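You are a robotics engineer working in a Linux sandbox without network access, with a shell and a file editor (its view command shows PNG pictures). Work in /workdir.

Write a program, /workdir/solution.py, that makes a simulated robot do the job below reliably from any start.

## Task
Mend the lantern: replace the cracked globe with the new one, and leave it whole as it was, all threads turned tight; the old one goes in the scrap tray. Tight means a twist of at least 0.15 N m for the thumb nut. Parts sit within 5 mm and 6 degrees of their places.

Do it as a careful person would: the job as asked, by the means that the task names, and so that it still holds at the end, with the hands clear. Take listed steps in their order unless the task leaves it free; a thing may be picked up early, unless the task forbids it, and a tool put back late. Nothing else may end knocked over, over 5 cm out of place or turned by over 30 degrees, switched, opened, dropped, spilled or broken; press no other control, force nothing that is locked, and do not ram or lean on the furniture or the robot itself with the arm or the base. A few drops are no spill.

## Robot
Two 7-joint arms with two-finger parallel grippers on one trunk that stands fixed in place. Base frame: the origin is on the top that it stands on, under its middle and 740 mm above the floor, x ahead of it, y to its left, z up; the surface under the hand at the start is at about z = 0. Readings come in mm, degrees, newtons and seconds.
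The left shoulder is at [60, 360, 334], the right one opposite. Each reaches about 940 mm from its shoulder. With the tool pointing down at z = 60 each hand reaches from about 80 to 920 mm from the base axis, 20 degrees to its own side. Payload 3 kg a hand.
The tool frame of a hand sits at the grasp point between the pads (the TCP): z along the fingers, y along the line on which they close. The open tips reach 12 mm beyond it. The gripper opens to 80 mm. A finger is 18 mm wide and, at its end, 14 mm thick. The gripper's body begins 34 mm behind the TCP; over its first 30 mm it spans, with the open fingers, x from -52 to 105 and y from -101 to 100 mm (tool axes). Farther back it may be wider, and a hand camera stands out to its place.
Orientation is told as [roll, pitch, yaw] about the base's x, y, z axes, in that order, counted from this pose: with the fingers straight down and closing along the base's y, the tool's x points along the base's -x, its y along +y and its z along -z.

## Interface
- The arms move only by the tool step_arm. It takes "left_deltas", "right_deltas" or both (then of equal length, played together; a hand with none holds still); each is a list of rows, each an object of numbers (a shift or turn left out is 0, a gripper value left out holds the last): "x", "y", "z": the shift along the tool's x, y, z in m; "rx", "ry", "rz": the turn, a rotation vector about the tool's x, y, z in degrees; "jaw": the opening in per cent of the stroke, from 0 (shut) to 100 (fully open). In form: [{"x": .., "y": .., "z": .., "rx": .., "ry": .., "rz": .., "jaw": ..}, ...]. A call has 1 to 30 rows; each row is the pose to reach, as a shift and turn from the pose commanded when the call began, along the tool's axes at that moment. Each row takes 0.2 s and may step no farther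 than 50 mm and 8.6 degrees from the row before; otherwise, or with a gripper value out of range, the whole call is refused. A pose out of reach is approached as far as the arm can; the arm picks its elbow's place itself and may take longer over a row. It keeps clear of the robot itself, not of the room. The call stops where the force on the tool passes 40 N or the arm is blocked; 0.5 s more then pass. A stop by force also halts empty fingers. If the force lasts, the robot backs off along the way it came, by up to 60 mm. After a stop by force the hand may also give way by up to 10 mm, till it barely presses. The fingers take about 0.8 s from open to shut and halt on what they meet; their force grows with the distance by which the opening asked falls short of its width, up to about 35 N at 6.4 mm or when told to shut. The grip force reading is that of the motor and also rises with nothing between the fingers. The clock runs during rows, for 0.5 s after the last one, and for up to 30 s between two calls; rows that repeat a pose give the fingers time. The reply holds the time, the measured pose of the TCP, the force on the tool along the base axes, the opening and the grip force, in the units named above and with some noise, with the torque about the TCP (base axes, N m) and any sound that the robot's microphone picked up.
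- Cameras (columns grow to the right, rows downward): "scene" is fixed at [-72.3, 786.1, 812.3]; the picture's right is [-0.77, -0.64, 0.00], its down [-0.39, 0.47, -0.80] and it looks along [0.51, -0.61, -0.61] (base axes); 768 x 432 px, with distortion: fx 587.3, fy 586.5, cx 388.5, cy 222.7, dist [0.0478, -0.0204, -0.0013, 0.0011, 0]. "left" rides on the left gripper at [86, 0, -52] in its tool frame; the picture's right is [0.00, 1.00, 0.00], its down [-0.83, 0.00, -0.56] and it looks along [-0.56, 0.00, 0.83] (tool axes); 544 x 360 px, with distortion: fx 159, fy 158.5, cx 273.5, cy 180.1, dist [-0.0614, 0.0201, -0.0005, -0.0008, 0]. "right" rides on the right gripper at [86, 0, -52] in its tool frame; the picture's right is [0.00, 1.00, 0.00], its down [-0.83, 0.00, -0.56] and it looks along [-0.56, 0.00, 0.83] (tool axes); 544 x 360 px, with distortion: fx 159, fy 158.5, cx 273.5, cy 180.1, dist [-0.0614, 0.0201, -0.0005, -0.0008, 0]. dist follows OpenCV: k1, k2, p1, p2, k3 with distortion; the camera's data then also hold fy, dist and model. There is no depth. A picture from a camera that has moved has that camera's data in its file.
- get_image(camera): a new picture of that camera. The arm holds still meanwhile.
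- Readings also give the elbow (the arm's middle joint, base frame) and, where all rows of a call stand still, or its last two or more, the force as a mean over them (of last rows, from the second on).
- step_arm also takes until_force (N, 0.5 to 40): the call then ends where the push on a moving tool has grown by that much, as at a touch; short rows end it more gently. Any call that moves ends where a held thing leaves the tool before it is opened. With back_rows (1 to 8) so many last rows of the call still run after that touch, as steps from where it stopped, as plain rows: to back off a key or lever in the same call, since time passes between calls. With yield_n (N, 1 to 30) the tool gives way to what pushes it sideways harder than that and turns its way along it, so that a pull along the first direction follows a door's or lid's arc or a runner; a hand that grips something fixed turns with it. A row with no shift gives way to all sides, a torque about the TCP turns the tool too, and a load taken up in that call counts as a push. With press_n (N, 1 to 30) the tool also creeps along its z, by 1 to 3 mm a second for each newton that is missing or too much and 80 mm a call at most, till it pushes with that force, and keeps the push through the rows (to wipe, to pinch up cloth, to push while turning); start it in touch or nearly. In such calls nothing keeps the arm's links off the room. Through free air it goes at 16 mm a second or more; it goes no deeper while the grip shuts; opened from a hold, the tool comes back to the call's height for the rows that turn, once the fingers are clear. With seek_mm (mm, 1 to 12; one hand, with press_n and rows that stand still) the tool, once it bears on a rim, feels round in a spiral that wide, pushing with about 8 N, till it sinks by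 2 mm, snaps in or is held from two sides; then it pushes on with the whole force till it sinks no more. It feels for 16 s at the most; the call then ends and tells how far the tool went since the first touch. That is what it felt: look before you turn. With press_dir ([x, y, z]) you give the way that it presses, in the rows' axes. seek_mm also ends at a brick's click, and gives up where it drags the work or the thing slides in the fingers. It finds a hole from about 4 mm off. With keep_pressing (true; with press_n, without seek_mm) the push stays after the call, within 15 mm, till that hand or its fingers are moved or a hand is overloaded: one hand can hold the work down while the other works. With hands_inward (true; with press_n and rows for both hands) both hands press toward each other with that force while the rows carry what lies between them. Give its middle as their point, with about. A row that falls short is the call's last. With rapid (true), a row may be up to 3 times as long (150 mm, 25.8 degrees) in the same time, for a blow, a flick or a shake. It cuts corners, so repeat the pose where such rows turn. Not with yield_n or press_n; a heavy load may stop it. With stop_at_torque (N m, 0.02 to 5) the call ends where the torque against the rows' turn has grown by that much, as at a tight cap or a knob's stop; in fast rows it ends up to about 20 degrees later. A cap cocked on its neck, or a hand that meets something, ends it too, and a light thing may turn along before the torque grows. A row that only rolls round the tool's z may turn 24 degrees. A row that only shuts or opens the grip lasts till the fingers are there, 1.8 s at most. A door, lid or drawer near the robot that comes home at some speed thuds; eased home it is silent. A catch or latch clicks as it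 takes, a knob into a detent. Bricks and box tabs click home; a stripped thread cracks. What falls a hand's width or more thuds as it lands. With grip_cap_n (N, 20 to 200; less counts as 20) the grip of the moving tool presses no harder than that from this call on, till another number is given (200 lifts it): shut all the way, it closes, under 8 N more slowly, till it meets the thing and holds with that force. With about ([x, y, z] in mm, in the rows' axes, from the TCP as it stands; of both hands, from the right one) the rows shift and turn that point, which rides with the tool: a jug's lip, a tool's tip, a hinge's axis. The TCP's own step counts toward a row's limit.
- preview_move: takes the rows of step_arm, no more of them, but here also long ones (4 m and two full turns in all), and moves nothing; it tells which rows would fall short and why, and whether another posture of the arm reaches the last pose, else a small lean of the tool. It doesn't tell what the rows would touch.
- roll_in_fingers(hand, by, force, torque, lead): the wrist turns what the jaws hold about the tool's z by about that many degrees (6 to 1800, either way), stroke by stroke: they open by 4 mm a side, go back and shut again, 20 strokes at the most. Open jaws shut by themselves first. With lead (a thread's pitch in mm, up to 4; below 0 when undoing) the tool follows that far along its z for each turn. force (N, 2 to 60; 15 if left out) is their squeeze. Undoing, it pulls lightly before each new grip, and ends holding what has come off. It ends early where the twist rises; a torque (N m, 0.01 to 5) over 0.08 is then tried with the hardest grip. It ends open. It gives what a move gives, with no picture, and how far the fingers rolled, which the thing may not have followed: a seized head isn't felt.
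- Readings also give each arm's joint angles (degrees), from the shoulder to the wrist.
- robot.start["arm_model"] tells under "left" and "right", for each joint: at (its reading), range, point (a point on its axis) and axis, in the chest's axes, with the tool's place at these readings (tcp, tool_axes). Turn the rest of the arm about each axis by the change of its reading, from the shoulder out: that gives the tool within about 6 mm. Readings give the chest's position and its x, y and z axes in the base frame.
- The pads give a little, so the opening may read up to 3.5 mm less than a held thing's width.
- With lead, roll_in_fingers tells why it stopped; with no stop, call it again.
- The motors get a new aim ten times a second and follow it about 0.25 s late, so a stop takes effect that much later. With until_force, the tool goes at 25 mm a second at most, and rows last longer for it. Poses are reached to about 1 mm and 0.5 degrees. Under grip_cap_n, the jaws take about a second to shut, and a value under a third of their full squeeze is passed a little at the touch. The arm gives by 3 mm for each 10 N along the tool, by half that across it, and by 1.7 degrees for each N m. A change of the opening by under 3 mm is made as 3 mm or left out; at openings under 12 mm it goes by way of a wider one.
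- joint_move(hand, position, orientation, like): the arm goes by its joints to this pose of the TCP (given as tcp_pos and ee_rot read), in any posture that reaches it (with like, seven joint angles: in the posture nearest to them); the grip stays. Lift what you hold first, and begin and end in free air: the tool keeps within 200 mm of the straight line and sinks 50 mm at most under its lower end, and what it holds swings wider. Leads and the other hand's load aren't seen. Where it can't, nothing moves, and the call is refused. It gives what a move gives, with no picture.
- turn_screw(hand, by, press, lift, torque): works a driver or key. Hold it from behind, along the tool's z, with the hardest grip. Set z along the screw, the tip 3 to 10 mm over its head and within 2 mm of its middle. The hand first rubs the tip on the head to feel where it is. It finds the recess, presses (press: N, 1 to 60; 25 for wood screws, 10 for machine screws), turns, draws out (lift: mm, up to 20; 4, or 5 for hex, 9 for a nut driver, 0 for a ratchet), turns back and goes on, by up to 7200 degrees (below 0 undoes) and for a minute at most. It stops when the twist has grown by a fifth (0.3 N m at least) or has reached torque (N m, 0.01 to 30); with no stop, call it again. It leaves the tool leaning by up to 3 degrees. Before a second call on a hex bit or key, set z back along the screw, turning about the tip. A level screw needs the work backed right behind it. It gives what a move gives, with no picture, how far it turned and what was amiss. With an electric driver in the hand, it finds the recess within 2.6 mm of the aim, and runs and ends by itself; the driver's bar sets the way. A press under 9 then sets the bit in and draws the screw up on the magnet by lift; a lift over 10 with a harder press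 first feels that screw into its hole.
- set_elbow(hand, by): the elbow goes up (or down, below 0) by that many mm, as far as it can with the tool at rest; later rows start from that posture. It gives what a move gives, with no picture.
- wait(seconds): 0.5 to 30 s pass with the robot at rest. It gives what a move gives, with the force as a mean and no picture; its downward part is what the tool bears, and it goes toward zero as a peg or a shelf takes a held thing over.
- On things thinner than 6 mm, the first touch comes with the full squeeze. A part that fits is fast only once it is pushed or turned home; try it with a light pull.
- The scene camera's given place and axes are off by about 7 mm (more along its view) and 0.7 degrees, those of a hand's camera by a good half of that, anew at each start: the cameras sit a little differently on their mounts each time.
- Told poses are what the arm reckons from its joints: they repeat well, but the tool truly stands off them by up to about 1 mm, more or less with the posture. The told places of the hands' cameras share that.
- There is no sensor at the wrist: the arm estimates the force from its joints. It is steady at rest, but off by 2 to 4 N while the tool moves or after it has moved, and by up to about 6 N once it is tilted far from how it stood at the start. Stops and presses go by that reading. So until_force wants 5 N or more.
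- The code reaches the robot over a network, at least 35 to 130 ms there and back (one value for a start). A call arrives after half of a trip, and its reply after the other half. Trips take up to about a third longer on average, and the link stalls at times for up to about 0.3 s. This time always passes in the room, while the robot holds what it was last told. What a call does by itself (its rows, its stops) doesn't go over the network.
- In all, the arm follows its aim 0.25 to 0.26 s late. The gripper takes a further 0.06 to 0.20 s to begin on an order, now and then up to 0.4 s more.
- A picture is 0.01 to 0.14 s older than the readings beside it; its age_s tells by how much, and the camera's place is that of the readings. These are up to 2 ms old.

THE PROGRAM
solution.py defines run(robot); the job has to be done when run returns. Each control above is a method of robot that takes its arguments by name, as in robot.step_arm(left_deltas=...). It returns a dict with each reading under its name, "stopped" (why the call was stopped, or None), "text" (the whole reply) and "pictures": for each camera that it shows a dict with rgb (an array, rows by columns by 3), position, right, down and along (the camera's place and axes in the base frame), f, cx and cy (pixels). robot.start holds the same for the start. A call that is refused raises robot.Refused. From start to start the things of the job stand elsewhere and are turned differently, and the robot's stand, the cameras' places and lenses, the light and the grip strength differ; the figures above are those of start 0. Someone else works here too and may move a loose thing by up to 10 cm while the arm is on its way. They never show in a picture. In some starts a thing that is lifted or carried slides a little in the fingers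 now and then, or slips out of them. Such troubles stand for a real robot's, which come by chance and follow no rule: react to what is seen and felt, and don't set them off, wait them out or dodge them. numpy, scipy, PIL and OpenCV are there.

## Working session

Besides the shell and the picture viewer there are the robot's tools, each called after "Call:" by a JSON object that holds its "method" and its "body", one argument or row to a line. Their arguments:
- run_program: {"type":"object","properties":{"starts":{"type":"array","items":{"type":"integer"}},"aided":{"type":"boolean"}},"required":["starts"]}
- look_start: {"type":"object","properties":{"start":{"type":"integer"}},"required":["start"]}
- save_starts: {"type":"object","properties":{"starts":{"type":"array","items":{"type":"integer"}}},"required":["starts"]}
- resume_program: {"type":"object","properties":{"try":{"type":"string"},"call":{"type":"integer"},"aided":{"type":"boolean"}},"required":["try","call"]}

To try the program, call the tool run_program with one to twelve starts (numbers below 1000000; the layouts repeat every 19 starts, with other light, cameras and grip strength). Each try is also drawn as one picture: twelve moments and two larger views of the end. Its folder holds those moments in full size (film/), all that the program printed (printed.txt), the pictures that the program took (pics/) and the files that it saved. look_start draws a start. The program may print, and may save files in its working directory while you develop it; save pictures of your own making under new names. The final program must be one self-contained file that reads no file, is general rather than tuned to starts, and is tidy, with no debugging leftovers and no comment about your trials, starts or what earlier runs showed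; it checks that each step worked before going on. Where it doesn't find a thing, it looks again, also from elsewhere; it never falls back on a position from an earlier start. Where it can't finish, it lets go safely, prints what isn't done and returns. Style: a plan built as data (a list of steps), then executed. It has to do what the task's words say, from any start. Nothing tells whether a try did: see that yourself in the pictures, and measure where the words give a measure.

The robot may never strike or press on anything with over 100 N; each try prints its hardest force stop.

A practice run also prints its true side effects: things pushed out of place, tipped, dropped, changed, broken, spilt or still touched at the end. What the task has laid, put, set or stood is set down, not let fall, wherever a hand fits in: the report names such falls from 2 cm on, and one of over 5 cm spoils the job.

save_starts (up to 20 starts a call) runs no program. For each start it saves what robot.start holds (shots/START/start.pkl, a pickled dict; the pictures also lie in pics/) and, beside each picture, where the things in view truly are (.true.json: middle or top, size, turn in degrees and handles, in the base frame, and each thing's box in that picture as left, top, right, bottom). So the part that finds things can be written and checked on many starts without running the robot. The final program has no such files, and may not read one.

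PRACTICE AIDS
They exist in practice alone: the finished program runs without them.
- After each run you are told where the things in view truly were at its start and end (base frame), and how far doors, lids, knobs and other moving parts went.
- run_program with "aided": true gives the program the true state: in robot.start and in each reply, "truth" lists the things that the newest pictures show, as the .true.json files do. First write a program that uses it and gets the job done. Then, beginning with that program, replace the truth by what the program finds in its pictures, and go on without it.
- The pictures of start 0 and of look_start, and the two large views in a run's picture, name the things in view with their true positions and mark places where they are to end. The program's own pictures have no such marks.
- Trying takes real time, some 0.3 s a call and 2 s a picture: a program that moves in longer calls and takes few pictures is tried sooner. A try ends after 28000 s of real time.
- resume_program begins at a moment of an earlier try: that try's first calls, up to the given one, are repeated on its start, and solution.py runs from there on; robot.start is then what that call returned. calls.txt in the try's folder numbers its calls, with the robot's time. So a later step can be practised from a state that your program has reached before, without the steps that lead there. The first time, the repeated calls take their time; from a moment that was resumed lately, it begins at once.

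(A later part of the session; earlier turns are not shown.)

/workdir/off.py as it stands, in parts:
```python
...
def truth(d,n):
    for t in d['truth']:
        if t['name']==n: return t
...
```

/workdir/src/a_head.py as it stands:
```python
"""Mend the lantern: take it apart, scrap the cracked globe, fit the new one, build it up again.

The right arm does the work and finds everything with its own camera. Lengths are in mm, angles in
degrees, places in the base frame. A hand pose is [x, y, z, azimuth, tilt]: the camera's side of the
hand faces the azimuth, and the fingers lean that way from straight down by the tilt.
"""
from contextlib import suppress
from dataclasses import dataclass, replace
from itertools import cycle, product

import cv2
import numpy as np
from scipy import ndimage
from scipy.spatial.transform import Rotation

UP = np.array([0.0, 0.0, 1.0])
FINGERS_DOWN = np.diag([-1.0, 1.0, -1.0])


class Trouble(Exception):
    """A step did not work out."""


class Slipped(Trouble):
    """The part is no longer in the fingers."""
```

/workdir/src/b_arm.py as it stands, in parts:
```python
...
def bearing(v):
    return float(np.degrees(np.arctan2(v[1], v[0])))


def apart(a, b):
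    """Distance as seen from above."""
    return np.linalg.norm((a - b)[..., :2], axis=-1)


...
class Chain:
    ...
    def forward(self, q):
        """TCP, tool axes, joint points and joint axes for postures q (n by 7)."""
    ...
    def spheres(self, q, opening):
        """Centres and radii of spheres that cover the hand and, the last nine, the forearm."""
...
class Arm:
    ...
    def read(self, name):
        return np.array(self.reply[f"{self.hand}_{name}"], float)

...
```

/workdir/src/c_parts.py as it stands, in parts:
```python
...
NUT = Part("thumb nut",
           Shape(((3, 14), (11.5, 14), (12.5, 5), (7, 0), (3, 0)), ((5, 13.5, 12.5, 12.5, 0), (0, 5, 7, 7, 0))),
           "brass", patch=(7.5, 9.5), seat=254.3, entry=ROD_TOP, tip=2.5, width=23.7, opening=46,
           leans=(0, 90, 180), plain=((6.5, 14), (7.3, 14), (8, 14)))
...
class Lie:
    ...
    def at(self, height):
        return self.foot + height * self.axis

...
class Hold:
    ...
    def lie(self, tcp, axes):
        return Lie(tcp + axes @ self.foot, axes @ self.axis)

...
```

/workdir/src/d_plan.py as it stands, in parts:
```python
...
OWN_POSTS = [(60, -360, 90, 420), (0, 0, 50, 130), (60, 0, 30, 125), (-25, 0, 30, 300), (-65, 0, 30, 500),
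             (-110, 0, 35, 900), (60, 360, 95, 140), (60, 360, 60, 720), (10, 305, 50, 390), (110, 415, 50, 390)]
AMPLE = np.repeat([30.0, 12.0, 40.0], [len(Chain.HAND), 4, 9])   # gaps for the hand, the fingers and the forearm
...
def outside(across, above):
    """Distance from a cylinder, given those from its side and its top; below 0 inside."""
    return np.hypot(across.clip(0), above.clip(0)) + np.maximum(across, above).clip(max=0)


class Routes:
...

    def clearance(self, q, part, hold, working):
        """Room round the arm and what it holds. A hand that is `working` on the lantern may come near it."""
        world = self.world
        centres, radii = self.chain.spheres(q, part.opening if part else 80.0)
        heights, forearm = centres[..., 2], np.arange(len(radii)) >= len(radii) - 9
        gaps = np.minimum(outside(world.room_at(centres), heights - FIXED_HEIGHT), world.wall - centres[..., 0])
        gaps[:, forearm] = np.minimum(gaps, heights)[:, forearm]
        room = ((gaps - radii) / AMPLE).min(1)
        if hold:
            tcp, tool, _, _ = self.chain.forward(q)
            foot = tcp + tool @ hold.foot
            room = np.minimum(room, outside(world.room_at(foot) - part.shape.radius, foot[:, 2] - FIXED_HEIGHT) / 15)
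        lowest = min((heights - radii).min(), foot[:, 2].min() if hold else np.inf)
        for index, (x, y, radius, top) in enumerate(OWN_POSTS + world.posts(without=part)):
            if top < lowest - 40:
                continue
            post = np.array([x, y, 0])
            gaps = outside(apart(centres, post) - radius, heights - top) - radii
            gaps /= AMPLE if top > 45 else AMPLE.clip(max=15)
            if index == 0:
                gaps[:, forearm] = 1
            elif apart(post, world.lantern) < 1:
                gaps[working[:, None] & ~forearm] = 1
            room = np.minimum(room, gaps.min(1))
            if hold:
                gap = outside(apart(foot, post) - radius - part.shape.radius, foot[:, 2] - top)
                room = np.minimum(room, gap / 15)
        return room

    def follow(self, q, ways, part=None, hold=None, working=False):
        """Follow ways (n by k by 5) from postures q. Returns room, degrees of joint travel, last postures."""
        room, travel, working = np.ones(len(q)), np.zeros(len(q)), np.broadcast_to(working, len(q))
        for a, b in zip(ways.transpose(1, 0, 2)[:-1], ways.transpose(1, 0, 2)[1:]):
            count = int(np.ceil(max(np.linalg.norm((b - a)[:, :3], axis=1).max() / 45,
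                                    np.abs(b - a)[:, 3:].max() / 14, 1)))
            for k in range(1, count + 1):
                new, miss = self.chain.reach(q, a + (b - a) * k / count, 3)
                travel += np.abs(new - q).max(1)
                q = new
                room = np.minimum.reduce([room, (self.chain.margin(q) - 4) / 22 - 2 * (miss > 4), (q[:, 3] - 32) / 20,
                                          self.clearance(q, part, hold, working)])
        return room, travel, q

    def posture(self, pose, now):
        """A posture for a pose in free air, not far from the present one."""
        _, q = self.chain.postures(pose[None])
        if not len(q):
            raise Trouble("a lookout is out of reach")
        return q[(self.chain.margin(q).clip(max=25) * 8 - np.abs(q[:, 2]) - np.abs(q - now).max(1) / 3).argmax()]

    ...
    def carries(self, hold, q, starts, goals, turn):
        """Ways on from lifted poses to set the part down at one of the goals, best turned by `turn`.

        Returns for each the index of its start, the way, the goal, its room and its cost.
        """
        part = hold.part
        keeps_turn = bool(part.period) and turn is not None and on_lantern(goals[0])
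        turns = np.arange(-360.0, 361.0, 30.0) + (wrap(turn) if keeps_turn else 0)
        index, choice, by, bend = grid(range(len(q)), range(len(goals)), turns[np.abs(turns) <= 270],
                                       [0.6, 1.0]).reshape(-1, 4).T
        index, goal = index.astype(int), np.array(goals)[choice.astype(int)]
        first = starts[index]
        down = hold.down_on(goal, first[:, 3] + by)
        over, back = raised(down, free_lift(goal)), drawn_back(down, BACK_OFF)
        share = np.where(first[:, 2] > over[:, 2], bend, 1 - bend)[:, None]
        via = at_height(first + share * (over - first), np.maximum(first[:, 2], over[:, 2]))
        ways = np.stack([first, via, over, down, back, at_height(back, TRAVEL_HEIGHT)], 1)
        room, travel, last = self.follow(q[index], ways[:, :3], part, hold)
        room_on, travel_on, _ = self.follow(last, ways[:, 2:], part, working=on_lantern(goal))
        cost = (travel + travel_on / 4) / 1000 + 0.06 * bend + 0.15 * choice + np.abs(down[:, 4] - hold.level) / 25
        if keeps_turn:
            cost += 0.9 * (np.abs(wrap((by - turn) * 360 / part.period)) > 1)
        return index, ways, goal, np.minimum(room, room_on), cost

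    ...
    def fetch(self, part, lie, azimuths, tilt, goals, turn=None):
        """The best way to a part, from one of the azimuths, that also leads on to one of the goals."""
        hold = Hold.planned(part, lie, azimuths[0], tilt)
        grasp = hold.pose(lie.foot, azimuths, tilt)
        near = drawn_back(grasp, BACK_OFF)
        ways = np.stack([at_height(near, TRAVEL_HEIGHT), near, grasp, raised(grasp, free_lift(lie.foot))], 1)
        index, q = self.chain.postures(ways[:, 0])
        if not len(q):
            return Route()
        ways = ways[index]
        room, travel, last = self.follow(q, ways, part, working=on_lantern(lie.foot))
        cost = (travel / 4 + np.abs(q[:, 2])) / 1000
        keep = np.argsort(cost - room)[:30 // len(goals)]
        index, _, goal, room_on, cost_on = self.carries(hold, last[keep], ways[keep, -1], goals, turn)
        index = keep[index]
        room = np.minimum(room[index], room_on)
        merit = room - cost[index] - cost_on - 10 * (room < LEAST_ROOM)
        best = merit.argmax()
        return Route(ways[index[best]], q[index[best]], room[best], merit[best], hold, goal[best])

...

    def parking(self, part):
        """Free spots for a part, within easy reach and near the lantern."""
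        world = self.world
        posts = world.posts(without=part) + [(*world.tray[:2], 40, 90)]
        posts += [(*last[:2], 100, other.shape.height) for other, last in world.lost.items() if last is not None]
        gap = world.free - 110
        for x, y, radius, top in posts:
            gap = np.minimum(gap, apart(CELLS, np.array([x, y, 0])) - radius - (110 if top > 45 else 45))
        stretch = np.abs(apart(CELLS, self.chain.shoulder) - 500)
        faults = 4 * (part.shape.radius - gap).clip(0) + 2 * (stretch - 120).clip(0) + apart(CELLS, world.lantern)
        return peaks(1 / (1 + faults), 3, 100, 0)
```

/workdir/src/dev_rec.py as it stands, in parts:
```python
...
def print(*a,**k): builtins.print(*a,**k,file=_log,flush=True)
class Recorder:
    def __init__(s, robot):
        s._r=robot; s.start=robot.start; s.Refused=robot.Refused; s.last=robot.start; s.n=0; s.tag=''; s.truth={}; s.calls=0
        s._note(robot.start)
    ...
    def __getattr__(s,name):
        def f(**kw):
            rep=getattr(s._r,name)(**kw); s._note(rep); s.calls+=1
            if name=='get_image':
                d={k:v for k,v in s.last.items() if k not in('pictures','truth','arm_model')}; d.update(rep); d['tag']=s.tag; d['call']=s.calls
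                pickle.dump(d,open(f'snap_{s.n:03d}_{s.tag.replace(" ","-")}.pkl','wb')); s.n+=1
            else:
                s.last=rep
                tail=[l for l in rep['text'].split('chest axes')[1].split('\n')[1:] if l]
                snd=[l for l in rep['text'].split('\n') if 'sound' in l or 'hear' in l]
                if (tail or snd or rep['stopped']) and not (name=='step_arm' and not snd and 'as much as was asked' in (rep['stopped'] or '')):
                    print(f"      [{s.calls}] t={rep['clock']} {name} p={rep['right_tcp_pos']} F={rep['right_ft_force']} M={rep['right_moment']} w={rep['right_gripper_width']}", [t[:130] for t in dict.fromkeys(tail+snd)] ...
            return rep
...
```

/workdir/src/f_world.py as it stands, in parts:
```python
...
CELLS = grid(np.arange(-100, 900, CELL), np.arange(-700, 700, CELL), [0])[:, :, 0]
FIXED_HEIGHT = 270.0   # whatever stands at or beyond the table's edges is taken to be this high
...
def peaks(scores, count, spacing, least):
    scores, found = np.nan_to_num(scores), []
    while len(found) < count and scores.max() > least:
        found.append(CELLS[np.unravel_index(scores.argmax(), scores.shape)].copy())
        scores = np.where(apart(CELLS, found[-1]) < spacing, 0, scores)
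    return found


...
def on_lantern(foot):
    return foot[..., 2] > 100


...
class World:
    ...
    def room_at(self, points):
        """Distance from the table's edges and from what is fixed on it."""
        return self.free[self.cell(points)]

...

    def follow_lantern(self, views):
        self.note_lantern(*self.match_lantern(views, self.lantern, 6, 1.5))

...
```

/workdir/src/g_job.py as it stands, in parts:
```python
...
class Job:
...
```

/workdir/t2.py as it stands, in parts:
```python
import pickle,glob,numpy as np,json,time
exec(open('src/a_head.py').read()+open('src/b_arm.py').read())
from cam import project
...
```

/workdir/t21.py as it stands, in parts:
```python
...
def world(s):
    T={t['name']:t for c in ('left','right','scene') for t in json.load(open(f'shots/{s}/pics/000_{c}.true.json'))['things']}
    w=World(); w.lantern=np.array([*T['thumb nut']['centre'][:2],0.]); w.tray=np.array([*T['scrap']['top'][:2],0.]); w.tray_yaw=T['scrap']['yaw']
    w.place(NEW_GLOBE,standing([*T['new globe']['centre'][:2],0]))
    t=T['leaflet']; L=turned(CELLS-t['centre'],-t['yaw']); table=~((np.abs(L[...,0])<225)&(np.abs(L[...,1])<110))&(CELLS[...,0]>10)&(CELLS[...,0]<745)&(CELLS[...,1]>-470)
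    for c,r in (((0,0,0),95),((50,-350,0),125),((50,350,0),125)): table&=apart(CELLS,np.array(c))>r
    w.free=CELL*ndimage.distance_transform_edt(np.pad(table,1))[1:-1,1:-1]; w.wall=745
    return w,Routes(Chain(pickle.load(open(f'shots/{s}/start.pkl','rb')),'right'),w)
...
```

```bash
cd /workdir; python3 - <<'E'
s=open('src/d_plan.py').read()
a=s.index("    def clearance"); b=s.index("    def follow")
s=s[:a]+'''    def clearance(self, q, part, hold, working):
        """Room round the arm and what it holds. A hand that is `working` on the lantern may come near it."""
        world = self.world
        centres, radii = self.chain.spheres(q, part.opening if part else 80.0)
        heights, forearm = centres[..., 2], np.arange(len(radii)) >= len(radii) - 9
        gaps = np.minimum(outside(world.room_at(centres), heights - FIXED_HEIGHT), world.wall - centres[..., 0])
        gaps[:, forearm] = np.minimum(gaps, heights)[:, forearm]
        room, lowest = ((gaps - radii) / AMPLE).min(1), (heights - radii).min()
        if hold:
            tcp, tool, _, _ = self.chain.forward(q)
            foot = tcp + tool @ hold.foot
            room = np.minimum(room, outside(world.room_at(foot) - part.shape.radius, foot[:, 2] - FIXED_HEIGHT) / 15)
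            lowest = min(lowest, foot[:, 2].min())
        for index, post in enumerate(np.array(OWN_POSTS + world.posts(without=part), float)):
            radius, top = post[2:]
            if top < lowest - 40:
                continue
            gaps = outside(apart(centres, post) - radius, heights - top) - radii
            gaps /= AMPLE if top > 45 else AMPLE.clip(max=15)
            hand = gaps[:, ~forearm].min(1)
            if hold:
                hand = np.minimum(hand, outside(apart(foot, post) - radius - part.shape.radius, foot[:, 2] - top) / 15)
            if not (working and apart(post, world.lantern) < 1):
                room = np.minimum(room, hand)
            if index:
                room = np.minimum(room, gaps[:, forearm].min(1))
        return room

'''+s[b:]
s=s.replace("room, travel, working = np.ones(len(q)), np.zeros(len(q)), np.broadcast_to(working, len(q))","room, travel = np.ones(len(q)), np.zeros(len(q))")
s=s.replace('''        room_on, travel_on, _ = self.follow(last, ways[:, 2:], part, working=on_lantern(goal))
        cost = (travel + travel_on / 4) / 1000 + 0.06 * bend + 0.15 * choice + np.abs(down[:, 4] - hold.level) / 25
''','''        room_down, _, last = self.follow(last, ways[:, 2:4], part, hold, working)
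        room_away, _, _ = self.follow(last, ways[:, 3:], part, None, working)
        cost = travel / 1000 + 0.06 * bend + 0.15 * choice + np.abs(down[:, 4] - hold.level) / 25
''')
s=s.replace('''        part = hold.part
        keeps_turn = bool(part.period) and turn is not None and on_lantern(goals[0])
''','''        part, working = hold.part, on_lantern(goals[0])
        keeps_turn = working and part.period and turn is not None
''')
s=s.replace("return index, ways, goal, np.minimum(room, room_on), cost","return index, ways, goal, np.minimum.reduce([room, room_down, room_away]), cost")
a=s.index("    def parking")
s=s[:a]+'''    def parking(self, part):
        """Free spots for a part, within easy reach and near the lantern."""
        world = self.world
        posts = world.posts(without=part) + [(*world.tray[:2], 30, 90)]
        posts += [(*last[:2], 100, other.shape.height) for other, last in world.lost.items() if last is not None]
        from_tall, from_low = 150 if part.tilt else 120, part.shape.radius + 40
        lack = from_tall + 20 - world.free
        for post in np.array(posts, float):
            lack = np.maximum(lack, (from_tall if post[3] > 45 else from_low) + post[2] - apart(CELLS, post))
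        stretch = np.abs(apart(CELLS, self.chain.shoulder) - 520) - 110
        faults = 25 * lack.clip(0) + 2 * stretch.clip(0) + apart(CELLS, world.lantern)
        return peaks(-faults, 4, 110, -faults.min() - 350)
'''
s=s.replace("keep = np.argsort(cost - room)[:30 // len(goals)]","keep = np.argsort(cost - room)[:32 // len(goals)]")
open('src/d_plan.py','w').write(s)
s=open('src/f_world.py').read()
s=s.replace("scores = np.where(apart(CELLS, found[-1]) < spacing, 0, scores)","scores = np.where(apart(CELLS, found[-1]) < spacing, least, scores)")
open('src/f_world.py','w').write(s)
s=open('src/b_arm.py').read()
s=s.replace("return np.linalg.norm((a - b)[..., :2], axis=-1)","return np.hypot(a[..., 0] - b[..., 0], a[..., 1] - b[..., 1])")
open('src/b_arm.py','w').write(s)
s=open('t21.py').read()
s=s.replace("t=T['leaflet'];","t=T.get('leaflet',dict(centre=[650,480,0],yaw=90));")
open('t21.py','w').write(s)
E
export OMP_NUM_THREADS=1 OPENBLAS_NUM_THREADS=1; python3 t21.py 0 1 2 3 4 5 6 7 8 9 > tmp/a.txt 2>&1 & python3 t21.py 10 11 12 13 14 15 16 17 18 > tmp/b.txt 2>&1; wait; cat tmp/a.txt tmp/b.txt | sed 's/1.00\/1.00/ok/g'
```

```text
0 [409 201] 1.0 0.7 nut ok [515  50] | cap ok [450  10] | shade ok [555 -50] | guard ok [ 570 -180] | globe ok | globe 0.84/0.84 | guard ok t0 | shade ok t0 | cap ok t0 | nut ok 14s
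1 [367 207] 1.0 -0.1 nut ok [490  70] | cap ok [475  -5] | shade ok [590 -30] | guard ok [ 515 -140] | globe ok | globe ok | guard 0.98/1.00 t0 | shade ok t0 | cap ok t0 | nut ok 14s
2 [295 213] 1.0 1.0 nut ok [565   5] | cap ok [480 -75] | shade ok [ 595 -100] | guard ok [ 395 -130] | globe 0.78/0.78 | globe ok | guard ok t0 | shade ok t0 | cap ok t0 | nut ok 14s
3 [372 127] 1.0 -0.1 nut ok [555 -85] | cap 0.24/0.24 [560  25] | shade 0.34/0.34 [310 300] | guard ok [250 -90] | globe ok | globe ok | guard ok t0 | shade 0.34/1.00 t0 | cap ok t0 | nut ok 13s
4 [410  89] 1.0 0.5 nut ok [470 -85] | cap 0.56/0.56 [240 160] | shade 0.95/0.95 [315 250] | guard ok [560 -65] | globe 0.89/0.89 | globe ok | guard ok t0 | shade 0.97/1.00 t0 | cap 0.73/1.00 t0 | nut ok 14s
5 [373 105] 1.0 1.0 nut 0.80/0.80 [375 -80] | cap ok [ 550 -180] | shade 0.51/0.51 [310 280] | guard ok [285 -90] | globe ok | globe ok | guard ok t0 | shade 0.51/1.00 t0 | cap ok t0 | nut 0.80/0.85 14s
6 [381 106] 1.0 0.5 nut ok [ 505 -140] | cap ok [605 -80] | shade ok [435 -65] | guard ok [565   5] | globe ok | globe 0.79/1.00 | guard ok t0 | shade ok t0 | cap ok t0 | nut ok 15s
7 [339 178] 1.0 0.5 nut 0.99/0.99 [580 -50] | cap ok [ 605 -195] | shade ok [ 580 -310] | guard ok [ 365 -300] | globe ok | globe ok | guard ok t0 | shade ok t0 | cap ok t0 | nut ok 15s
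8 [390 220] 1.0 -0.6 nut ok [350  40] | cap ok [430  40] | shade ok [550  35] | guard ok [385 -50] | globe ok | globe 0.76/1.00 | guard ok t0 | shade ok t0 | cap ok t0 | nut ok 16s
9 [291 123] 1.0 -0.1 nut ok [470 -65] | cap 0.85/0.85 [355 -50] | shade ok [565  -5] | guard ok [ 445 -155] | globe 0.51/0.51 | globe ok | guard ok t0 | shade ok t0 | cap 0.85/0.89 t0 | nut ok 15s
10 [315 210] 1.0 0.6 nut ok [560  55] | cap ok [455  90] | shade 0.60/0.60 [ 365 -105] | guard ok [ 460 -260] | globe ok | globe ok | guard ok t0 | shade 0.60/0.68 t0 | cap ok t0 | nut ok 14s
11 [492 179] 1.0 -1.1 nut ok [490  -5] | cap ok [565  10] | shade ok [340  75] | guard ok [405 -40] | globe 0.82/0.82 | globe ok | guard ok t0 | shade ok t0 | cap ok t0 | nut ok 14s
12 [220 215] 1.0 1.0 nut ok [480  85] | cap ok [505  10] | shade 0.96/0.96 [395 155] | guard ok [525 -90] | globe 0.59/0.59 | globe 0.83/1.00 | guard ok t0 | shade ok t0 | cap ok t0 | nut ok 14s
13 [460 137] 1.0 0.8 nut ok [285 195] | cap ok [490 -45] | shade ok [595  10] | guard ok [ 560 -120] | globe ok | globe ok | guard ok t0 | shade ok t0 | cap ok t0 | nut ok 14s
14 [286 169] 1.0 1.0 nut ok [555  45] | cap 0.72/0.72 [285 -15] | shade ok [605 -50] | guard ok [490 105] | globe 0.48/0.48 | globe 0.94/1.00 | guard ok t0 | shade ok t0 | cap 0.72/0.79 t0 | nut ok 14s
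15 [231 177] 1.0 1.0 nut ok [500  55] | cap ok [505 -25] | shade ok [ 570 -125] | guard ok [ 555 -255] | globe 0.95/0.95 | globe ok | guard ok t0 | shade ok t0 | cap ok t0 | nut ok 14s
16 [493  17] 1.0 1.0 nut ok [ 465 -165] | cap 0.91/0.91 [ 545 -160] | shade ok [355 205] | guard 0.98/0.98 [ 495 -250] | globe ok | globe 0.60/0.96 | guard 0.98/1.00 t0 | shade ok t0 | cap ok t0 | nut ok 15s
17 [206 127] 1.0 -0.2 nut ok [335  -5] | cap 0.94/0.94 [410   5] | shade 0.91/0.91 [ 420 -115] | guard ok [515 -25] | globe ok | globe 0.38/0.99 | guard ok t0 | shade 0.91/0.91 t0 | cap ok t0 | nut ok 15s
18 [329 107] 1.0 -0.2 nut ok [ 460 -145] | cap 0.72/0.72 [500 -40] | shade ok [ 570 -135] | guard ok [540  55] | globe 0.53/0.53 | globe ok | guard ok t0 | shade ok t0 | cap ok t0 | nut ok 16s
```

```bash
cd /workdir; df -h . | tail -1; du -sh runs; ls runs/010_start101/pics | head -5; cat > src/dev_log.py <<'E'

# ---- development logging
np.set_printoptions(precision=1,suppress=True,linewidth=200)
import time as _time
_R=None
def _true(part):
    t=_R.truth.get(part.name)
    return '' if t is None else f"true c={t['centre']} tilt {t['tilt']} yaw {t['yaw']}"
def _wrap(cls,name,after):
    f=getattr(cls,name)
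    def g(self,*a,**k):
        r=f(self,*a,**k); after(self,r,*a,**k); return r
    setattr(cls,name,g)
def _tagged(self):
    st=[]; f=sys._getframe(1)
    while f and len(st)<2:
        if f.f_code.co_name not in('look_from','<listcomp>','g','<lambda>'): st.append(f.f_code.co_name)
        f=f.f_back
    _R.tag='-'.join(st[::-1]); _R.extra=dict(mount=self.camera.mount,wood=self.camera.wood,lantern=self.world.lantern,hold=self.hold and (self.hold.part.name,self.hold.foot,self.hold.axis)); return _look(self)
_look=Job.look; Job.look=_tagged
_wrap(World,'match_lie',lambda s,r,v,p,near,ax: print(f"   [{_R.calls}|{_R.n-1}] lie {p.name} near {near[:2]} c={r[0].at(p.shape.height/2)} lean {r[0].lean:.0f} az {bearing(r[0].axis):.0f} score {r[1]:.2f}",_true(p)))
_wrap(World,'match_on_rod',lambda s,r,v,p: print(f"   [{_R.calls}|{_R.n-1}] rod {p.name} {s.lantern[:2]} h {r[0]:.1f} score {r[1]:.2f}",_true(p)))
_wrap(World,'note_lantern',lambda s,r,f,sc: (sc<0.45 or apart(f,s.lantern)>0.6) and print(f"   lantern seen {f[:2]} {sc:.2f}"))
_wrap(World,'note_missing',lambda s,r,v: r and print(f"   [{_R.calls}|{_R.n-1}] missing",r))
_wrap(World,'likely_spots',lambda s,r,v,p: print("   spots",p.name,[x[:2].tolist() for x in r],_true(p)))
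_wrap(Job,'calibrate',lambda s,r,v: print("   mount",s.camera.mount,s.world.lantern,_true(NUT)))
_wrap(Job,'press_down',lambda s,r,g,a: print(f"   [{_R.calls}] down {g} high {r:.1f} F {s.arm.read('ft_force')}"))
_wrap(Routes,'carry',lambda s,r,*a: print(f"   [{_R.calls}] carry to {r.goal} room {r.room:.2f} az {r.way[0,3]:.0f}->{r.way[3,3]:.0f} tilt {r.way[0,4]:.0f}->{r.way[3,4]:.0f} level {r.hold.level:.0f}"))
_reach=Job.reach
def _reach2(self,route):
    if route.way is not None: print(f"   [{_R.calls}] reach {route.way[2]} room {route.room:.2f} q {route.posture.round()}")
    return _reach(self,route)
Job.reach=_reach2
_watch=Job.watch_hold
def _watch2(self):
    h=self.hold; v=_watch(self); p=h.part; t=_R.truth.get(p.name); c=self.hold.lie(self.arm.tcp,self.arm.axes).at(p.shape.height/2)
    if self.hold is not h: print(f"   [{_R.calls}|{_R.n-1}] SLID",self.hold.foot-h.foot,f"level {self.hold.level:.0f}")
    if t is not None and (np.abs(c-t['centre']).max()>2.5 or t['tilt']>2): print(f"   [{_R.calls}|{_R.n-1}] hold off",c-t['centre'],'tilt',t['tilt'])
    return v
Job.watch_hold=_watch2
_run=run
def run(robot):
    global _R
    _R=Recorder(robot); t=_time.process_time()
    try: _run(_R)
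    except Exception:
        import traceback; print(traceback.format_exc()); raise
    print('clock',_R.last['clock'],'cpu',round(_time.process_time()-t))
    builtins.print([l.strip() for l in open('log.txt') if 'trouble' in l or 'Not done' in l or 'mended' in l or 'SLID' in l])
E
python3 - <<'E'
s=open('/workdir/src/dev_rec.py').read()
s=s.replace("d['call']=s.calls","d['call']=s.calls; d.update(getattr(s,'extra',{}))").replace("s.tag='';","s.tag=''; s.extra={};")
s=s.replace("if l]\n","if l and 'head pan' not in l]\n")
open('/workdir/src/dev_rec.py','w').write(s)
E
cat > mk.sh <<'E'
#!/bin/sh
cd /workdir/src; cat a_head.py b_arm.py c_parts.py e_view.py f_world.py d_plan.py g_job.py > ../tmp/final.py
if [ "$1" = dev ]; then cat ../tmp/final.py dev_rec.py dev_log.py $2 > ../solution.py; else cp ../tmp/final.py ../solution.py; fi
python3 -m py_compile ../solution.py; wc -l ../solution.py
E
chmod +x mk.sh; ./mk.sh dev; python3 -m pyflakes tmp/final.py
```

```text
/dev/vda        252G  2.3G   79G   3% /
839M	runs
000_left.json
000_left.png
000_right.json
000_right.png
000_scene.json
1455 ../solution.py
python3.13: No module named pyflakes
```

Call:
{"method": "run_program", "body": {
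  "starts": [101,102,103,104,105,106,108,109,111,112],
  "aided": true
}}

```text
start 101: the program ran to its end; ended at 854 s after 341 calls; force stops 0; side effects: none; picture: runs/014_start101/film.png
truly, at the start (base frame, mm): gas lantern base middle [381.0, 106.0, 129.0], turned -110.0 degrees; new globe middle [271.0, -54.0, 41.0], turned 30.0 degrees; globe guard middle [381.0, 106.0, 167.0], turned -110.0 degrees; lantern shade middle [381.0, 106.0, 220.0], turned -110.0 degrees; vent cap middle [381.0, 106.0, 240.0], turned -110.0 degrees; thumb nut middle [381.0, 106.0, 255.0], turned -110.0 degrees; cracked globe middle [381.0, 106.0, 159.0], turned -110.0 degrees; scrap top [375.0, -220.0, 4.0], turned -119.0 degrees; leaflet middle [606.0, 392.0, 133.0], turned -93.0 degrees
truly, at the end (base frame, mm): gas lantern base middle [381.0, 105.0, 129.0], turned -109.0 degrees; new globe middle [380.0, 105.0, 159.0], turned 0.0 degrees; globe guard middle [380.0, 104.0, 167.0], turned -109.0 degrees; lantern shade middle [380.0, 106.0, 219.0], turned -109.0 degrees; vent cap middle [381.0, 105.0, 240.0], turned -109.0 degrees; thumb nut middle [381.0, 105.0, 255.0], turned -172.0 degrees; cracked globe middle [375.0, -219.0, 45.0], turned 10.0 degrees; scrap top [375.0, -220.0, 4.0], turned -119.0 degrees
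['trouble: the scrap tray is not in sight', 'The lantern is mended.']

start 102: the program ran to its end; ended at 994 s after 417 calls; force stops 0; side effects: none; picture: runs/014_start102/film.png
truly, at the start (base frame, mm): gas lantern base middle [339.0, 178.0, 129.0], turned -66.0 degrees; new globe middle [259.0, -35.0, 41.0], turned 108.0 degrees; globe guard middle [339.0, 178.0, 167.0], turned -66.0 degrees; lantern shade middle [339.0, 178.0, 220.0], turned -66.0 degrees; vent cap middle [339.0, 178.0, 240.0], turned -66.0 degrees; thumb nut middle [339.0, 178.0, 255.0], turned -66.0 degrees; cracked globe middle [339.0, 178.0, 159.0], turned -66.0 degrees; scrap top [462.0, -149.0, 4.0], turned -91.0 degrees; leaflet middle [571.0, 314.0, 133.0], turned -86.0 degrees
truly, at the end (base frame, mm): gas lantern base middle [339.0, 177.0, 129.0], turned -66.0 degrees; new globe middle [339.0, 177.0, 159.0], turned 48.0 degrees; globe guard middle [336.0, 176.0, 167.0], turned -60.0 degrees; lantern shade middle [338.0, 177.0, 220.0], turned -66.0 degrees; vent cap middle [338.0, 177.0, 240.0], turned -66.0 degrees; thumb nut middle [339.0, 177.0, 255.0], turned 174.0 degrees; cracked globe middle [461.0, -151.0, 45.0], turned -124.0 degrees; scrap top [462.0, -149.0, 4.0], turned -91.0 degrees
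['[125|32] SLID [2.1 0.2 3.7] level 65', 'trouble: it slipped out of the fingers', 'trouble: the scrap tray is not in sight', 'trouble: the scrap tray is not in sight', 'trouble: the scrap tray is not in sight', 'The lantern is mended.']

start 103: the program ran to its end; ended at 847 s after 415 calls; force stops 0; side effects: none; picture: runs/014_start103/film.png
truly, at the start (base frame, mm): gas lantern base middle [390.0, 220.0, 129.0], turned -164.0 degrees; new globe middle [175.0, 23.0, 41.0], turned -155.0 degrees; globe guard middle [390.0, 220.0, 167.0], turned -164.0 degrees; lantern shade middle [390.0, 220.0, 220.0], turned -164.0 degrees; vent cap middle [390.0, 220.0, 240.0], turned -164.0 degrees; thumb nut middle [390.0, 220.0, 255.0], turned -164.0 degrees; cracked globe middle [390.0, 220.0, 159.0], turned -164.0 degrees; scrap top [426.0, -240.0, 4.0], turned -119.0 degrees; leaflet middle [595.0, 507.0, 133.0], turned -89.0 degrees
truly, at the end (base frame, mm): gas lantern base middle [390.0, 220.0, 129.0], turned -164.0 degrees; new globe middle [389.0, 221.0, 159.0], turned 115.0 degrees; globe guard middle [389.0, 224.0, 167.0], turned -165.0 degrees; lantern shade middle [526.0, 84.0, 12.0], turned 165.0 degrees; vent cap middle [346.0, 40.0, 9.0], turned -165.0 degrees; thumb nut middle [430.0, 39.0, 7.0], turned 5.0 degrees; cracked globe middle [425.0, -240.0, 45.0], turned -134.0 degrees; scrap top [426.0, -240.0, 4.0], turned -119.0 degrees
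['trouble: it slipped out of the fingers', 'trouble: the scrap tray is not where it was', 'trouble: it slipped out of the fingers', 'trouble: the scrap tray is not where it was', 'trouble: the scrap tray is not where it was', 'trouble: the globe guard does not go on', 'trouble: it slipped out of the fingers', 'trouble: the scrap tray is not where it was', 'Not done: put the globe guard back; put the shade back; put the vent cap back; set the thumb nut on its thread; turn the thumb nut tight; look the work over']

start 104: the program ran to its end; ended at 1199 s after 525 calls; force stops 0; side effects: none; picture: runs/014_start104/film.png
truly, at the start (base frame, mm): gas lantern base middle [291.0, 123.0, 129.0], turned -63.0 degrees; new globe middle [442.0, 82.0, 41.0], turned 101.0 degrees; globe guard middle [291.0, 123.0, 167.0], turned -63.0 degrees; lantern shade middle [291.0, 123.0, 220.0], turned -63.0 degrees; vent cap middle [291.0, 123.0, 240.0], turned -63.0 degrees; thumb nut middle [291.0, 123.0, 255.0], turned -63.0 degrees; cracked globe middle [291.0, 123.0, 159.0], turned -63.0 degrees; leaflet middle [634.0, 377.0, 133.0], turned -96.0 degrees
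truly, at the end (base frame, mm): gas lantern base middle [291.0, 123.0, 129.0], turned -64.0 degrees; new globe middle [290.0, 122.0, 159.0], turned 130.0 degrees; globe guard middle [288.0, 122.0, 167.0], turned 1.0 degrees; lantern shade middle [290.0, 122.0, 219.0], turned -54.0 degrees; vent cap middle [291.0, 122.0, 240.0], turned -62.0 degrees; thumb nut middle [291.0, 123.0, 255.0], turned -112.0 degrees; cracked globe middle [265.0, -171.0, 45.0], turned 87.0 degrees
['trouble: it slipped out of the fingers', 'trouble: the globe guard is not where it was', 'trouble: the globe guard is not where it was', 'trouble: the globe guard is not where it was', 'trouble: the globe guard is not where it was', 'trouble: the fingers did not close on the thumb nut', 'trouble: the scrap tray is not where it was', 'The lantern is mended.']

start 105: the program ran to its end; ended at 807 s after 324 calls; force stops 0; side effects: none; picture: runs/014_start105/film.png
truly, at the start (base frame, mm): gas lantern base middle [315.0, 210.0, 129.0], turned -121.0 degrees; new globe middle [305.0, 33.0, 41.0], turned -116.0 degrees; globe guard middle [315.0, 210.0, 167.0], turned -121.0 degrees; lantern shade middle [315.0, 210.0, 220.0], turned -121.0 degrees; vent cap middle [315.0, 210.0, 240.0], turned -121.0 degrees; thumb nut middle [315.0, 210.0, 255.0], turned -121.0 degrees; cracked globe middle [315.0, 210.0, 159.0], turned -121.0 degrees; scrap top [524.0, -91.0, 4.0], turned -97.0 degrees; leaflet middle [632.0, 464.0, 133.0], turned -73.0 degrees
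truly, at the end (base frame, mm): gas lantern base middle [315.0, 209.0, 129.0], turned -121.0 degrees; new globe middle [315.0, 209.0, 159.0], turned -146.0 degrees; globe guard middle [314.0, 208.0, 167.0], turned -121.0 degrees; lantern shade middle [315.0, 209.0, 219.0], turned -121.0 degrees; vent cap middle [315.0, 209.0, 240.0], turned -121.0 degrees; thumb nut middle [315.0, 209.0, 255.0], turned 55.0 degrees; cracked globe middle [525.0, -94.0, 45.0], turned -150.0 degrees; scrap top [524.0, -91.0, 4.0], turned -97.0 degrees
['The lantern is mended.']

start 106: the program ran to its end; ended at 1140 s after 520 calls; force stops 0; side effects: none; picture: runs/014_start106/film.png
truly, at the start (base frame, mm): gas lantern base middle [492.0, 179.0, 129.0], turned -101.0 degrees; new globe middle [148.0, -8.0, 41.0], turned -54.0 degrees; globe guard middle [492.0, 179.0, 167.0], turned -101.0 degrees; lantern shade middle [492.0, 179.0, 220.0], turned -101.0 degrees; vent cap middle [492.0, 179.0, 240.0], turned -101.0 degrees; thumb nut middle [492.0, 179.0, 255.0], turned -101.0 degrees; cracked globe middle [492.0, 179.0, 159.0], turned -101.0 degrees; scrap top [487.0, -211.0, 4.0], turned -62.0 degrees; leaflet middle [625.0, 542.0, 133.0], turned -75.0 degrees
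truly, at the end (base frame, mm): gas lantern base middle [492.0, 179.0, 129.0], turned -100.0 degrees; new globe middle [492.0, 180.0, 159.0], turned -114.0 degrees; globe guard middle [493.0, 179.0, 167.0], turned -101.0 degrees; lantern shade middle [492.0, 180.0, 219.0], turned -97.0 degrees; vent cap middle [492.0, 180.0, 240.0], turned -97.0 degrees; thumb nut middle [492.0, 179.0, 255.0], turned 92.0 degrees; cracked globe middle [485.0, -210.0, 45.0], turned -161.0 degrees; scrap top [487.0, -211.0, 4.0], turned -62.0 degrees
['trouble: it slipped out of the fingers', 'trouble: the fingers did not close on the vent cap', 'trouble: the scrap tray is not in sight', 'trouble: the scrap tray is not in sight', 'trouble: the scrap tray is not where it was', 'trouble: the scrap tray is not in sight', 'trouble: the scrap tray is not in sight', 'trouble: the scrap tray is not in sight', 'trouble: the scrap tray is not in sight', 'The lantern is mended.']

start 108: the program ran to its end; ended at 832 s after 451 calls; force stops 0; side effects: none; picture: runs/014_start108/film.png
truly, at the start (base frame, mm): gas lantern base middle [460.0, 137.0, 129.0], turned -83.0 degrees; new globe middle [318.0, -23.0, 41.0], turned 154.0 degrees; globe guard middle [460.0, 137.0, 167.0], turned -83.0 degrees; lantern shade middle [460.0, 137.0, 220.0], turned -83.0 degrees; vent cap middle [460.0, 137.0, 240.0], turned -83.0 degrees; thumb nut middle [460.0, 137.0, 255.0], turned -83.0 degrees; cracked globe middle [460.0, 137.0, 159.0], turned -83.0 degrees; scrap top [279.0, -257.0, 4.0], turned -118.0 degrees
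truly, at the end (base frame, mm): gas lantern base middle [460.0, 137.0, 129.0], turned -83.0 degrees; new globe middle [460.0, 138.0, 159.0], turned 124.0 degrees; globe guard middle [460.0, 137.0, 167.0], turned -83.0 degrees; lantern shade middle [460.0, 138.0, 220.0], turned -83.0 degrees; vent cap middle [460.0, 138.0, 240.0], turned -83.0 degrees; thumb nut middle [460.0, 137.0, 261.0], turned 73.0 degrees; cracked globe middle [281.0, -255.0, 45.0], turned -53.0 degrees; scrap top [279.0, -257.0, 4.0], turned -118.0 degrees
['trouble: the thumb nut is not on the lantern', 'trouble: the scrap tray is not where it was', 'trouble: the thumb nut is not on the lantern', 'trouble: the thumb nut is not on the lantern', 'trouble: the scrap tray is not where it was', 'trouble: the thumb nut is not on the lantern', 'trouble: the thumb nut is not on the lantern', 'trouble: the scrap tray is not where it was', 'Not done: turn the thumb nut tight; look the work over']

start 109: the program ran to its end; ended at 451 s after 147 calls; force stops 0; side effects: none; picture: runs/014_start109/film.png
truly, at the start (base frame, mm): gas lantern base middle [286.0, 169.0, 129.0], turned -89.0 degrees; new globe middle [457.0, -72.0, 41.0], turned -90.0 degrees; globe guard middle [286.0, 169.0, 167.0], turned -89.0 degrees; lantern shade middle [286.0, 169.0, 220.0], turned -89.0 degrees; vent cap middle [286.0, 169.0, 240.0], turned -89.0 degrees; thumb nut middle [286.0, 169.0, 255.0], turned -89.0 degrees; cracked globe middle [286.0, 169.0, 159.0], turned -89.0 degrees; scrap top [474.0, -221.0, 4.0], turned -70.0 degrees
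truly, at the end (base frame, mm): gas lantern base middle [286.0, 169.0, 129.0], turned -89.0 degrees; new globe middle [457.0, -72.0, 41.0], turned -90.0 degrees; globe guard middle [286.0, 169.0, 167.0], turned -89.0 degrees; lantern shade middle [286.0, 169.0, 220.0], turned -89.0 degrees; vent cap middle [286.0, 169.0, 240.0], turned -89.0 degrees; thumb nut middle [318.0, 234.0, 12.0], turned 177.0 degrees; cracked globe middle [286.0, 169.0, 159.0], turned -89.0 degrees; scrap top [474.0, -221.0, 4.0], turned -70.0 degrees
['trouble: it slipped out of the fingers', 'trouble: there is no room for the arm', 'trouble: there is no room for the arm', 'trouble: there is no room for the arm', 'trouble: there is no room for the arm', 'trouble: there is no room for the arm', 'trouble: there is no room for the arm', 'trouble: there is no room for the arm', 'Not done: unscrew the thumb nut and set it aside; lift off the vent cap; lift off the shade; lift off the globe guard; put the cracked globe into the scrap tray; fit the new globe; put the globe guard back; put the shade back; put the vent cap back; set the thumb nut on its thread; turn the thumb nut tight; look the work over']

start 111: the program ran to its end; ended at 1225 s after 610 calls; force stops 0; side effects: none; picture: runs/014_start111/film.png
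truly, at the start (base frame, mm): gas lantern base middle [493.0, 17.0, 129.0], turned -173.0 degrees; new globe middle [282.0, 74.0, 41.0], turned -107.0 degrees; globe guard middle [493.0, 17.0, 167.0], turned -173.0 degrees; lantern shade middle [493.0, 17.0, 220.0], turned -173.0 degrees; vent cap middle [493.0, 17.0, 240.0], turned -173.0 degrees; thumb nut middle [493.0, 17.0, 255.0], turned -173.0 degrees; cracked globe middle [493.0, 17.0, 159.0], turned -173.0 degrees; scrap top [272.0, -155.0, 4.0], turned -96.0 degrees; leaflet middle [580.0, 362.0, 133.0], turned -77.0 degrees
truly, at the end (base frame, mm): gas lantern base middle [493.0, 17.0, 129.0], turned -173.0 degrees; new globe middle [493.0, 17.0, 159.0], turned -106.0 degrees; globe guard middle [493.0, 17.0, 167.0], turned -172.0 degrees; lantern shade middle [493.0, 17.0, 219.0], turned -173.0 degrees; vent cap middle [493.0, 17.0, 240.0], turned -173.0 degrees; thumb nut middle [493.0, 17.0, 255.0], turned 173.0 degrees; cracked globe middle [271.0, -152.0, 45.0], turned 97.0 degrees; scrap top [272.0, -155.0, 4.0], turned -96.0 degrees
['trouble: the thumb nut is not on the lantern', 'trouble: the thumb nut is not on the lantern', 'trouble: the thumb nut is not on the lantern', 'trouble: the thumb nut is not on the lantern', 'trouble: the globe guard does not sit down', 'trouble: the scrap tray is not where it was', 'trouble: the scrap tray is not where it was', 'trouble: the thumb nut is not on the lantern', 'trouble: the scrap tray is not where it was', 'trouble: the thumb nut is not on the lantern', 'trouble: the thumb nut is not on the lantern', 'trouble: the scrap tray is not where it was', 'trouble: the scrap tray is not where it was', 'The lantern is mended.']

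start 112: the program ran to its end; ended at 975 s after 418 calls; force stops 0; side effects: none; picture: runs/014_start112/film.png
truly, at the start (base frame, mm): gas lantern base middle [206.0, 127.0, 129.0], turned -67.0 degrees; new globe middle [365.0, 150.0, 41.0], turned 117.0 degrees; globe guard middle [206.0, 127.0, 167.0], turned -67.0 degrees; lantern shade middle [206.0, 127.0, 220.0], turned -67.0 degrees; vent cap middle [206.0, 127.0, 240.0], turned -67.0 degrees; thumb nut middle [206.0, 127.0, 255.0], turned -67.0 degrees; cracked globe middle [206.0, 127.0, 159.0], turned -67.0 degrees; scrap top [236.0, -120.0, 4.0], turned -120.0 degrees; leaflet middle [559.0, 375.0, 133.0], turned -86.0 degrees
truly, at the end (base frame, mm): gas lantern base middle [206.0, 127.0, 129.0], turned -67.0 degrees; new globe middle [206.0, 127.0, 159.0], turned 117.0 degrees; globe guard middle [205.0, 129.0, 167.0], turned -66.0 degrees; lantern shade middle [206.0, 128.0, 219.0], turned -83.0 degrees; vent cap middle [205.0, 127.0, 240.0], turned -72.0 degrees; thumb nut middle [206.0, 127.0, 255.0], turned -174.0 degrees; cracked globe middle [238.0, -119.0, 45.0], turned -67.0 degrees; scrap top [236.0, -120.0, 4.0], turned -120.0 degrees
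['trouble: it slipped out of the fingers', 'The lantern is mended.']
```

```bash
cd /workdir; cut -c1-200 runs/014_start103/log.txt | sed -n '1,200p' | grep -v "^   lantern seen" | tail -62
```

```text
   [166] reach [175.   22.4  73.2 195.   65. ] room 0.86 q [ 50.  10.  -1. 104.  36. 121.  36.]
   [170|43] lie new globe near [175.   22.4] c=[174.6  22.5  41. ] lean 0 az 0 score 0.50 true c=[175.0, 23.0, 41.0] tilt 0 yaw -155.0
   [178] carry to [388.2 219.1 118. ] room 1.00 az -165->-255 tilt 65->65 level 65
   [187] down [388.2 219.1 118. ] high 0.5 F [1.3 0.5 3.3]
   [190|46] rod new globe [388.2 218.9] h 118.1 score 0.47 true c=[389.0, 219.0, 159.0] tilt 0 yaw 115.0
put the globe guard back
   [193] reach [389.3 -50.1 101.6 120.   65. ] room 1.00 q [ 15. -12.  -3. 132.  59.  91.  55.]
   [197|49] lie globe guard near [389.3 -50.1] c=[389.4 -50.7  48.8] lean 0 az 0 score 0.76 true c=[390.0, -49.0, 49.0] tilt 0 yaw -164.0
      [205] t=480.1 step_arm p=[389.0, -50.9, 145.0] F=[0.5, -0.5, -1.4] M=[0.18, 0.18, -0.15] w=30.5 ['stopped in row 9 (right hand): the held thing left the tool; the commanded pose is now the measu
  trouble: it slipped out of the fingers
   [219|54] missing ['scrap tray']
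   [219|54] missing ['scrap tray']
   spots globe guard [[390.0, -50.0], [355.0, -20.0], [390.0, -95.0], [50.0, 660.0]] true c=[388.0, -50.0, 49.0] tilt 0 yaw -165.0
   [226|57] lie globe guard near [390. -50.] c=[387.1 -50.8  48.7] lean 0 az 0 score 0.73 true c=[388.0, -50.0, 49.0] tilt 0 yaw -165.0
   [229|58] missing ['scrap tray']
  trouble: the scrap tray is not where it was
   [242] reach [387.1 -50.8 101.5 120.   65. ] room 1.00 q [ 15. -12.  -3. 133.  59.  91.  55.]
   [246|66] lie globe guard near [387.1 -50.8] c=[387.5 -51.4  48.8] lean 0 az 0 score 0.77 true c=[388.0, -50.0, 49.0] tilt 0 yaw -165.0
      [254] t=560.9 step_arm p=[386.5, -51.6, 142.2] F=[0.8, -0.8, -1.5] M=[0.29, 0.1, 0.07] w=3.2 ['stopped in row 9 (right hand): the held thing left the tool; the commanded pose is now the measured
  trouble: it slipped out of the fingers
   [268|71] missing ['scrap tray']
   [268|71] missing ['scrap tray']
   spots globe guard [[385.0, -50.0], [430.0, -60.0], [480.0, 470.0], [390.0, -95.0]] true c=[386.0, -50.0, 49.0] tilt 0 yaw -166.0
   [275|74] lie globe guard near [385. -50.] c=[385.3 -50.5  48.7] lean 0 az 0 score 0.73 true c=[386.0, -50.0, 49.0] tilt 0 yaw -166.0
   [278|75] missing ['scrap tray']
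  trouble: the scrap tray is not where it was
   [289|80] missing ['scrap tray']
   [289|80] missing ['scrap tray']
   [291|81] missing ['scrap tray']
  trouble: the scrap tray is not where it was
   [304] reach [385.3 -50.5 101.4 120.   65. ] room 1.00 q [ 15. -12.  -3. 133.  59.  91.  55.]
   [308|89] lie globe guard near [385.3 -50.5] c=[385.7 -51.1  48.8] lean 0 az 0 score 0.76 true c=[386.0, -50.0, 49.0] tilt 0 yaw -166.0
   [316] carry to [388.9 218.8 118. ] room 1.00 az 120->120 tilt 65->65 level 65
   [318|90] hold off [ 0.1 -0.4  4.2] tilt 0
   [320|91] hold off [ 0.  -0.4  4.2] tilt 0
   [327] down [388.9 218.8 118. ] high 4.2 F [0.2 0.1 1.6]
   [329|92] hold off [ 1.1 -1.9  8.6] tilt 2
   [335] down [389.8 219.7 118. ] high 8.4 F [ 0.9 -2.3  1.6]
   [337|93] hold off [-0.6 -0.2  8.8] tilt 1
   [343] down [388.  217.9 118. ] high 8.4 F [-0.6 -0.1  3.4]
   [345|94] hold off [0.  0.2 8.8] tilt 0
   [351] down [388.  219.7 118. ] high 8.6 F [ 1.  -1.1  1.2]
   [353|95] hold off [-0.1 -0.2  8. ] tilt 0
   [359] down [389.8 217.9 118. ] high 8.2 F [-1.1 -1.  -0.1]
   [361|96] hold off [ 0.2 -0.4  7.8] tilt 0
   [365] down [388.9 221.3 118. ] high 8.7 F [ 0.6 -1.6  1.5]
   [367|97] hold off [-0.4 -0.2  8.2] tilt 0
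   [373] down [388.9 216.3 118. ] high 8.3 F [-0.1 -0.5  3.4]
   [375|98] hold off [-0.3  0.2  8.5] tilt 0
   [381] down [386.4 218.8 118. ] high 8.2 F [-1.3 -2.2  2.9]
   [383|99] hold off [-0.   0.2  7.9] tilt 0
   [389] down [391.4 218.8 118. ] high 8.2 F [ 0.2 -1.2  1.3]
  trouble: the globe guard does not go on
      [390] t=806.6 step_arm p=[391.4, 218.4, 335.0] F=[-0.3, -1.8, 0.8] M=[0.09, -0.03, 0.0] w=0.0 ['stopped in row 3 (right hand): the held thing left the tool; the commanded pose is now the measure
  trouble: it slipped out of the fingers
   [404|104] missing ['scrap tray']
   [404|104] missing ['scrap tray']
   [411|107] rod globe guard [388.5 222.4] h 117.7 score 0.57 true c=[389.0, 224.0, 167.0] tilt 0 yaw -165.0
   [414|108] missing ['scrap tray']
  trouble: the scrap tray is not where it was
Not done: put the globe guard back; put the shade back; put the vent cap back; set the thumb nut on its thread; turn the thumb nut tight; look the work over
clock 847.3 cpu 44
```

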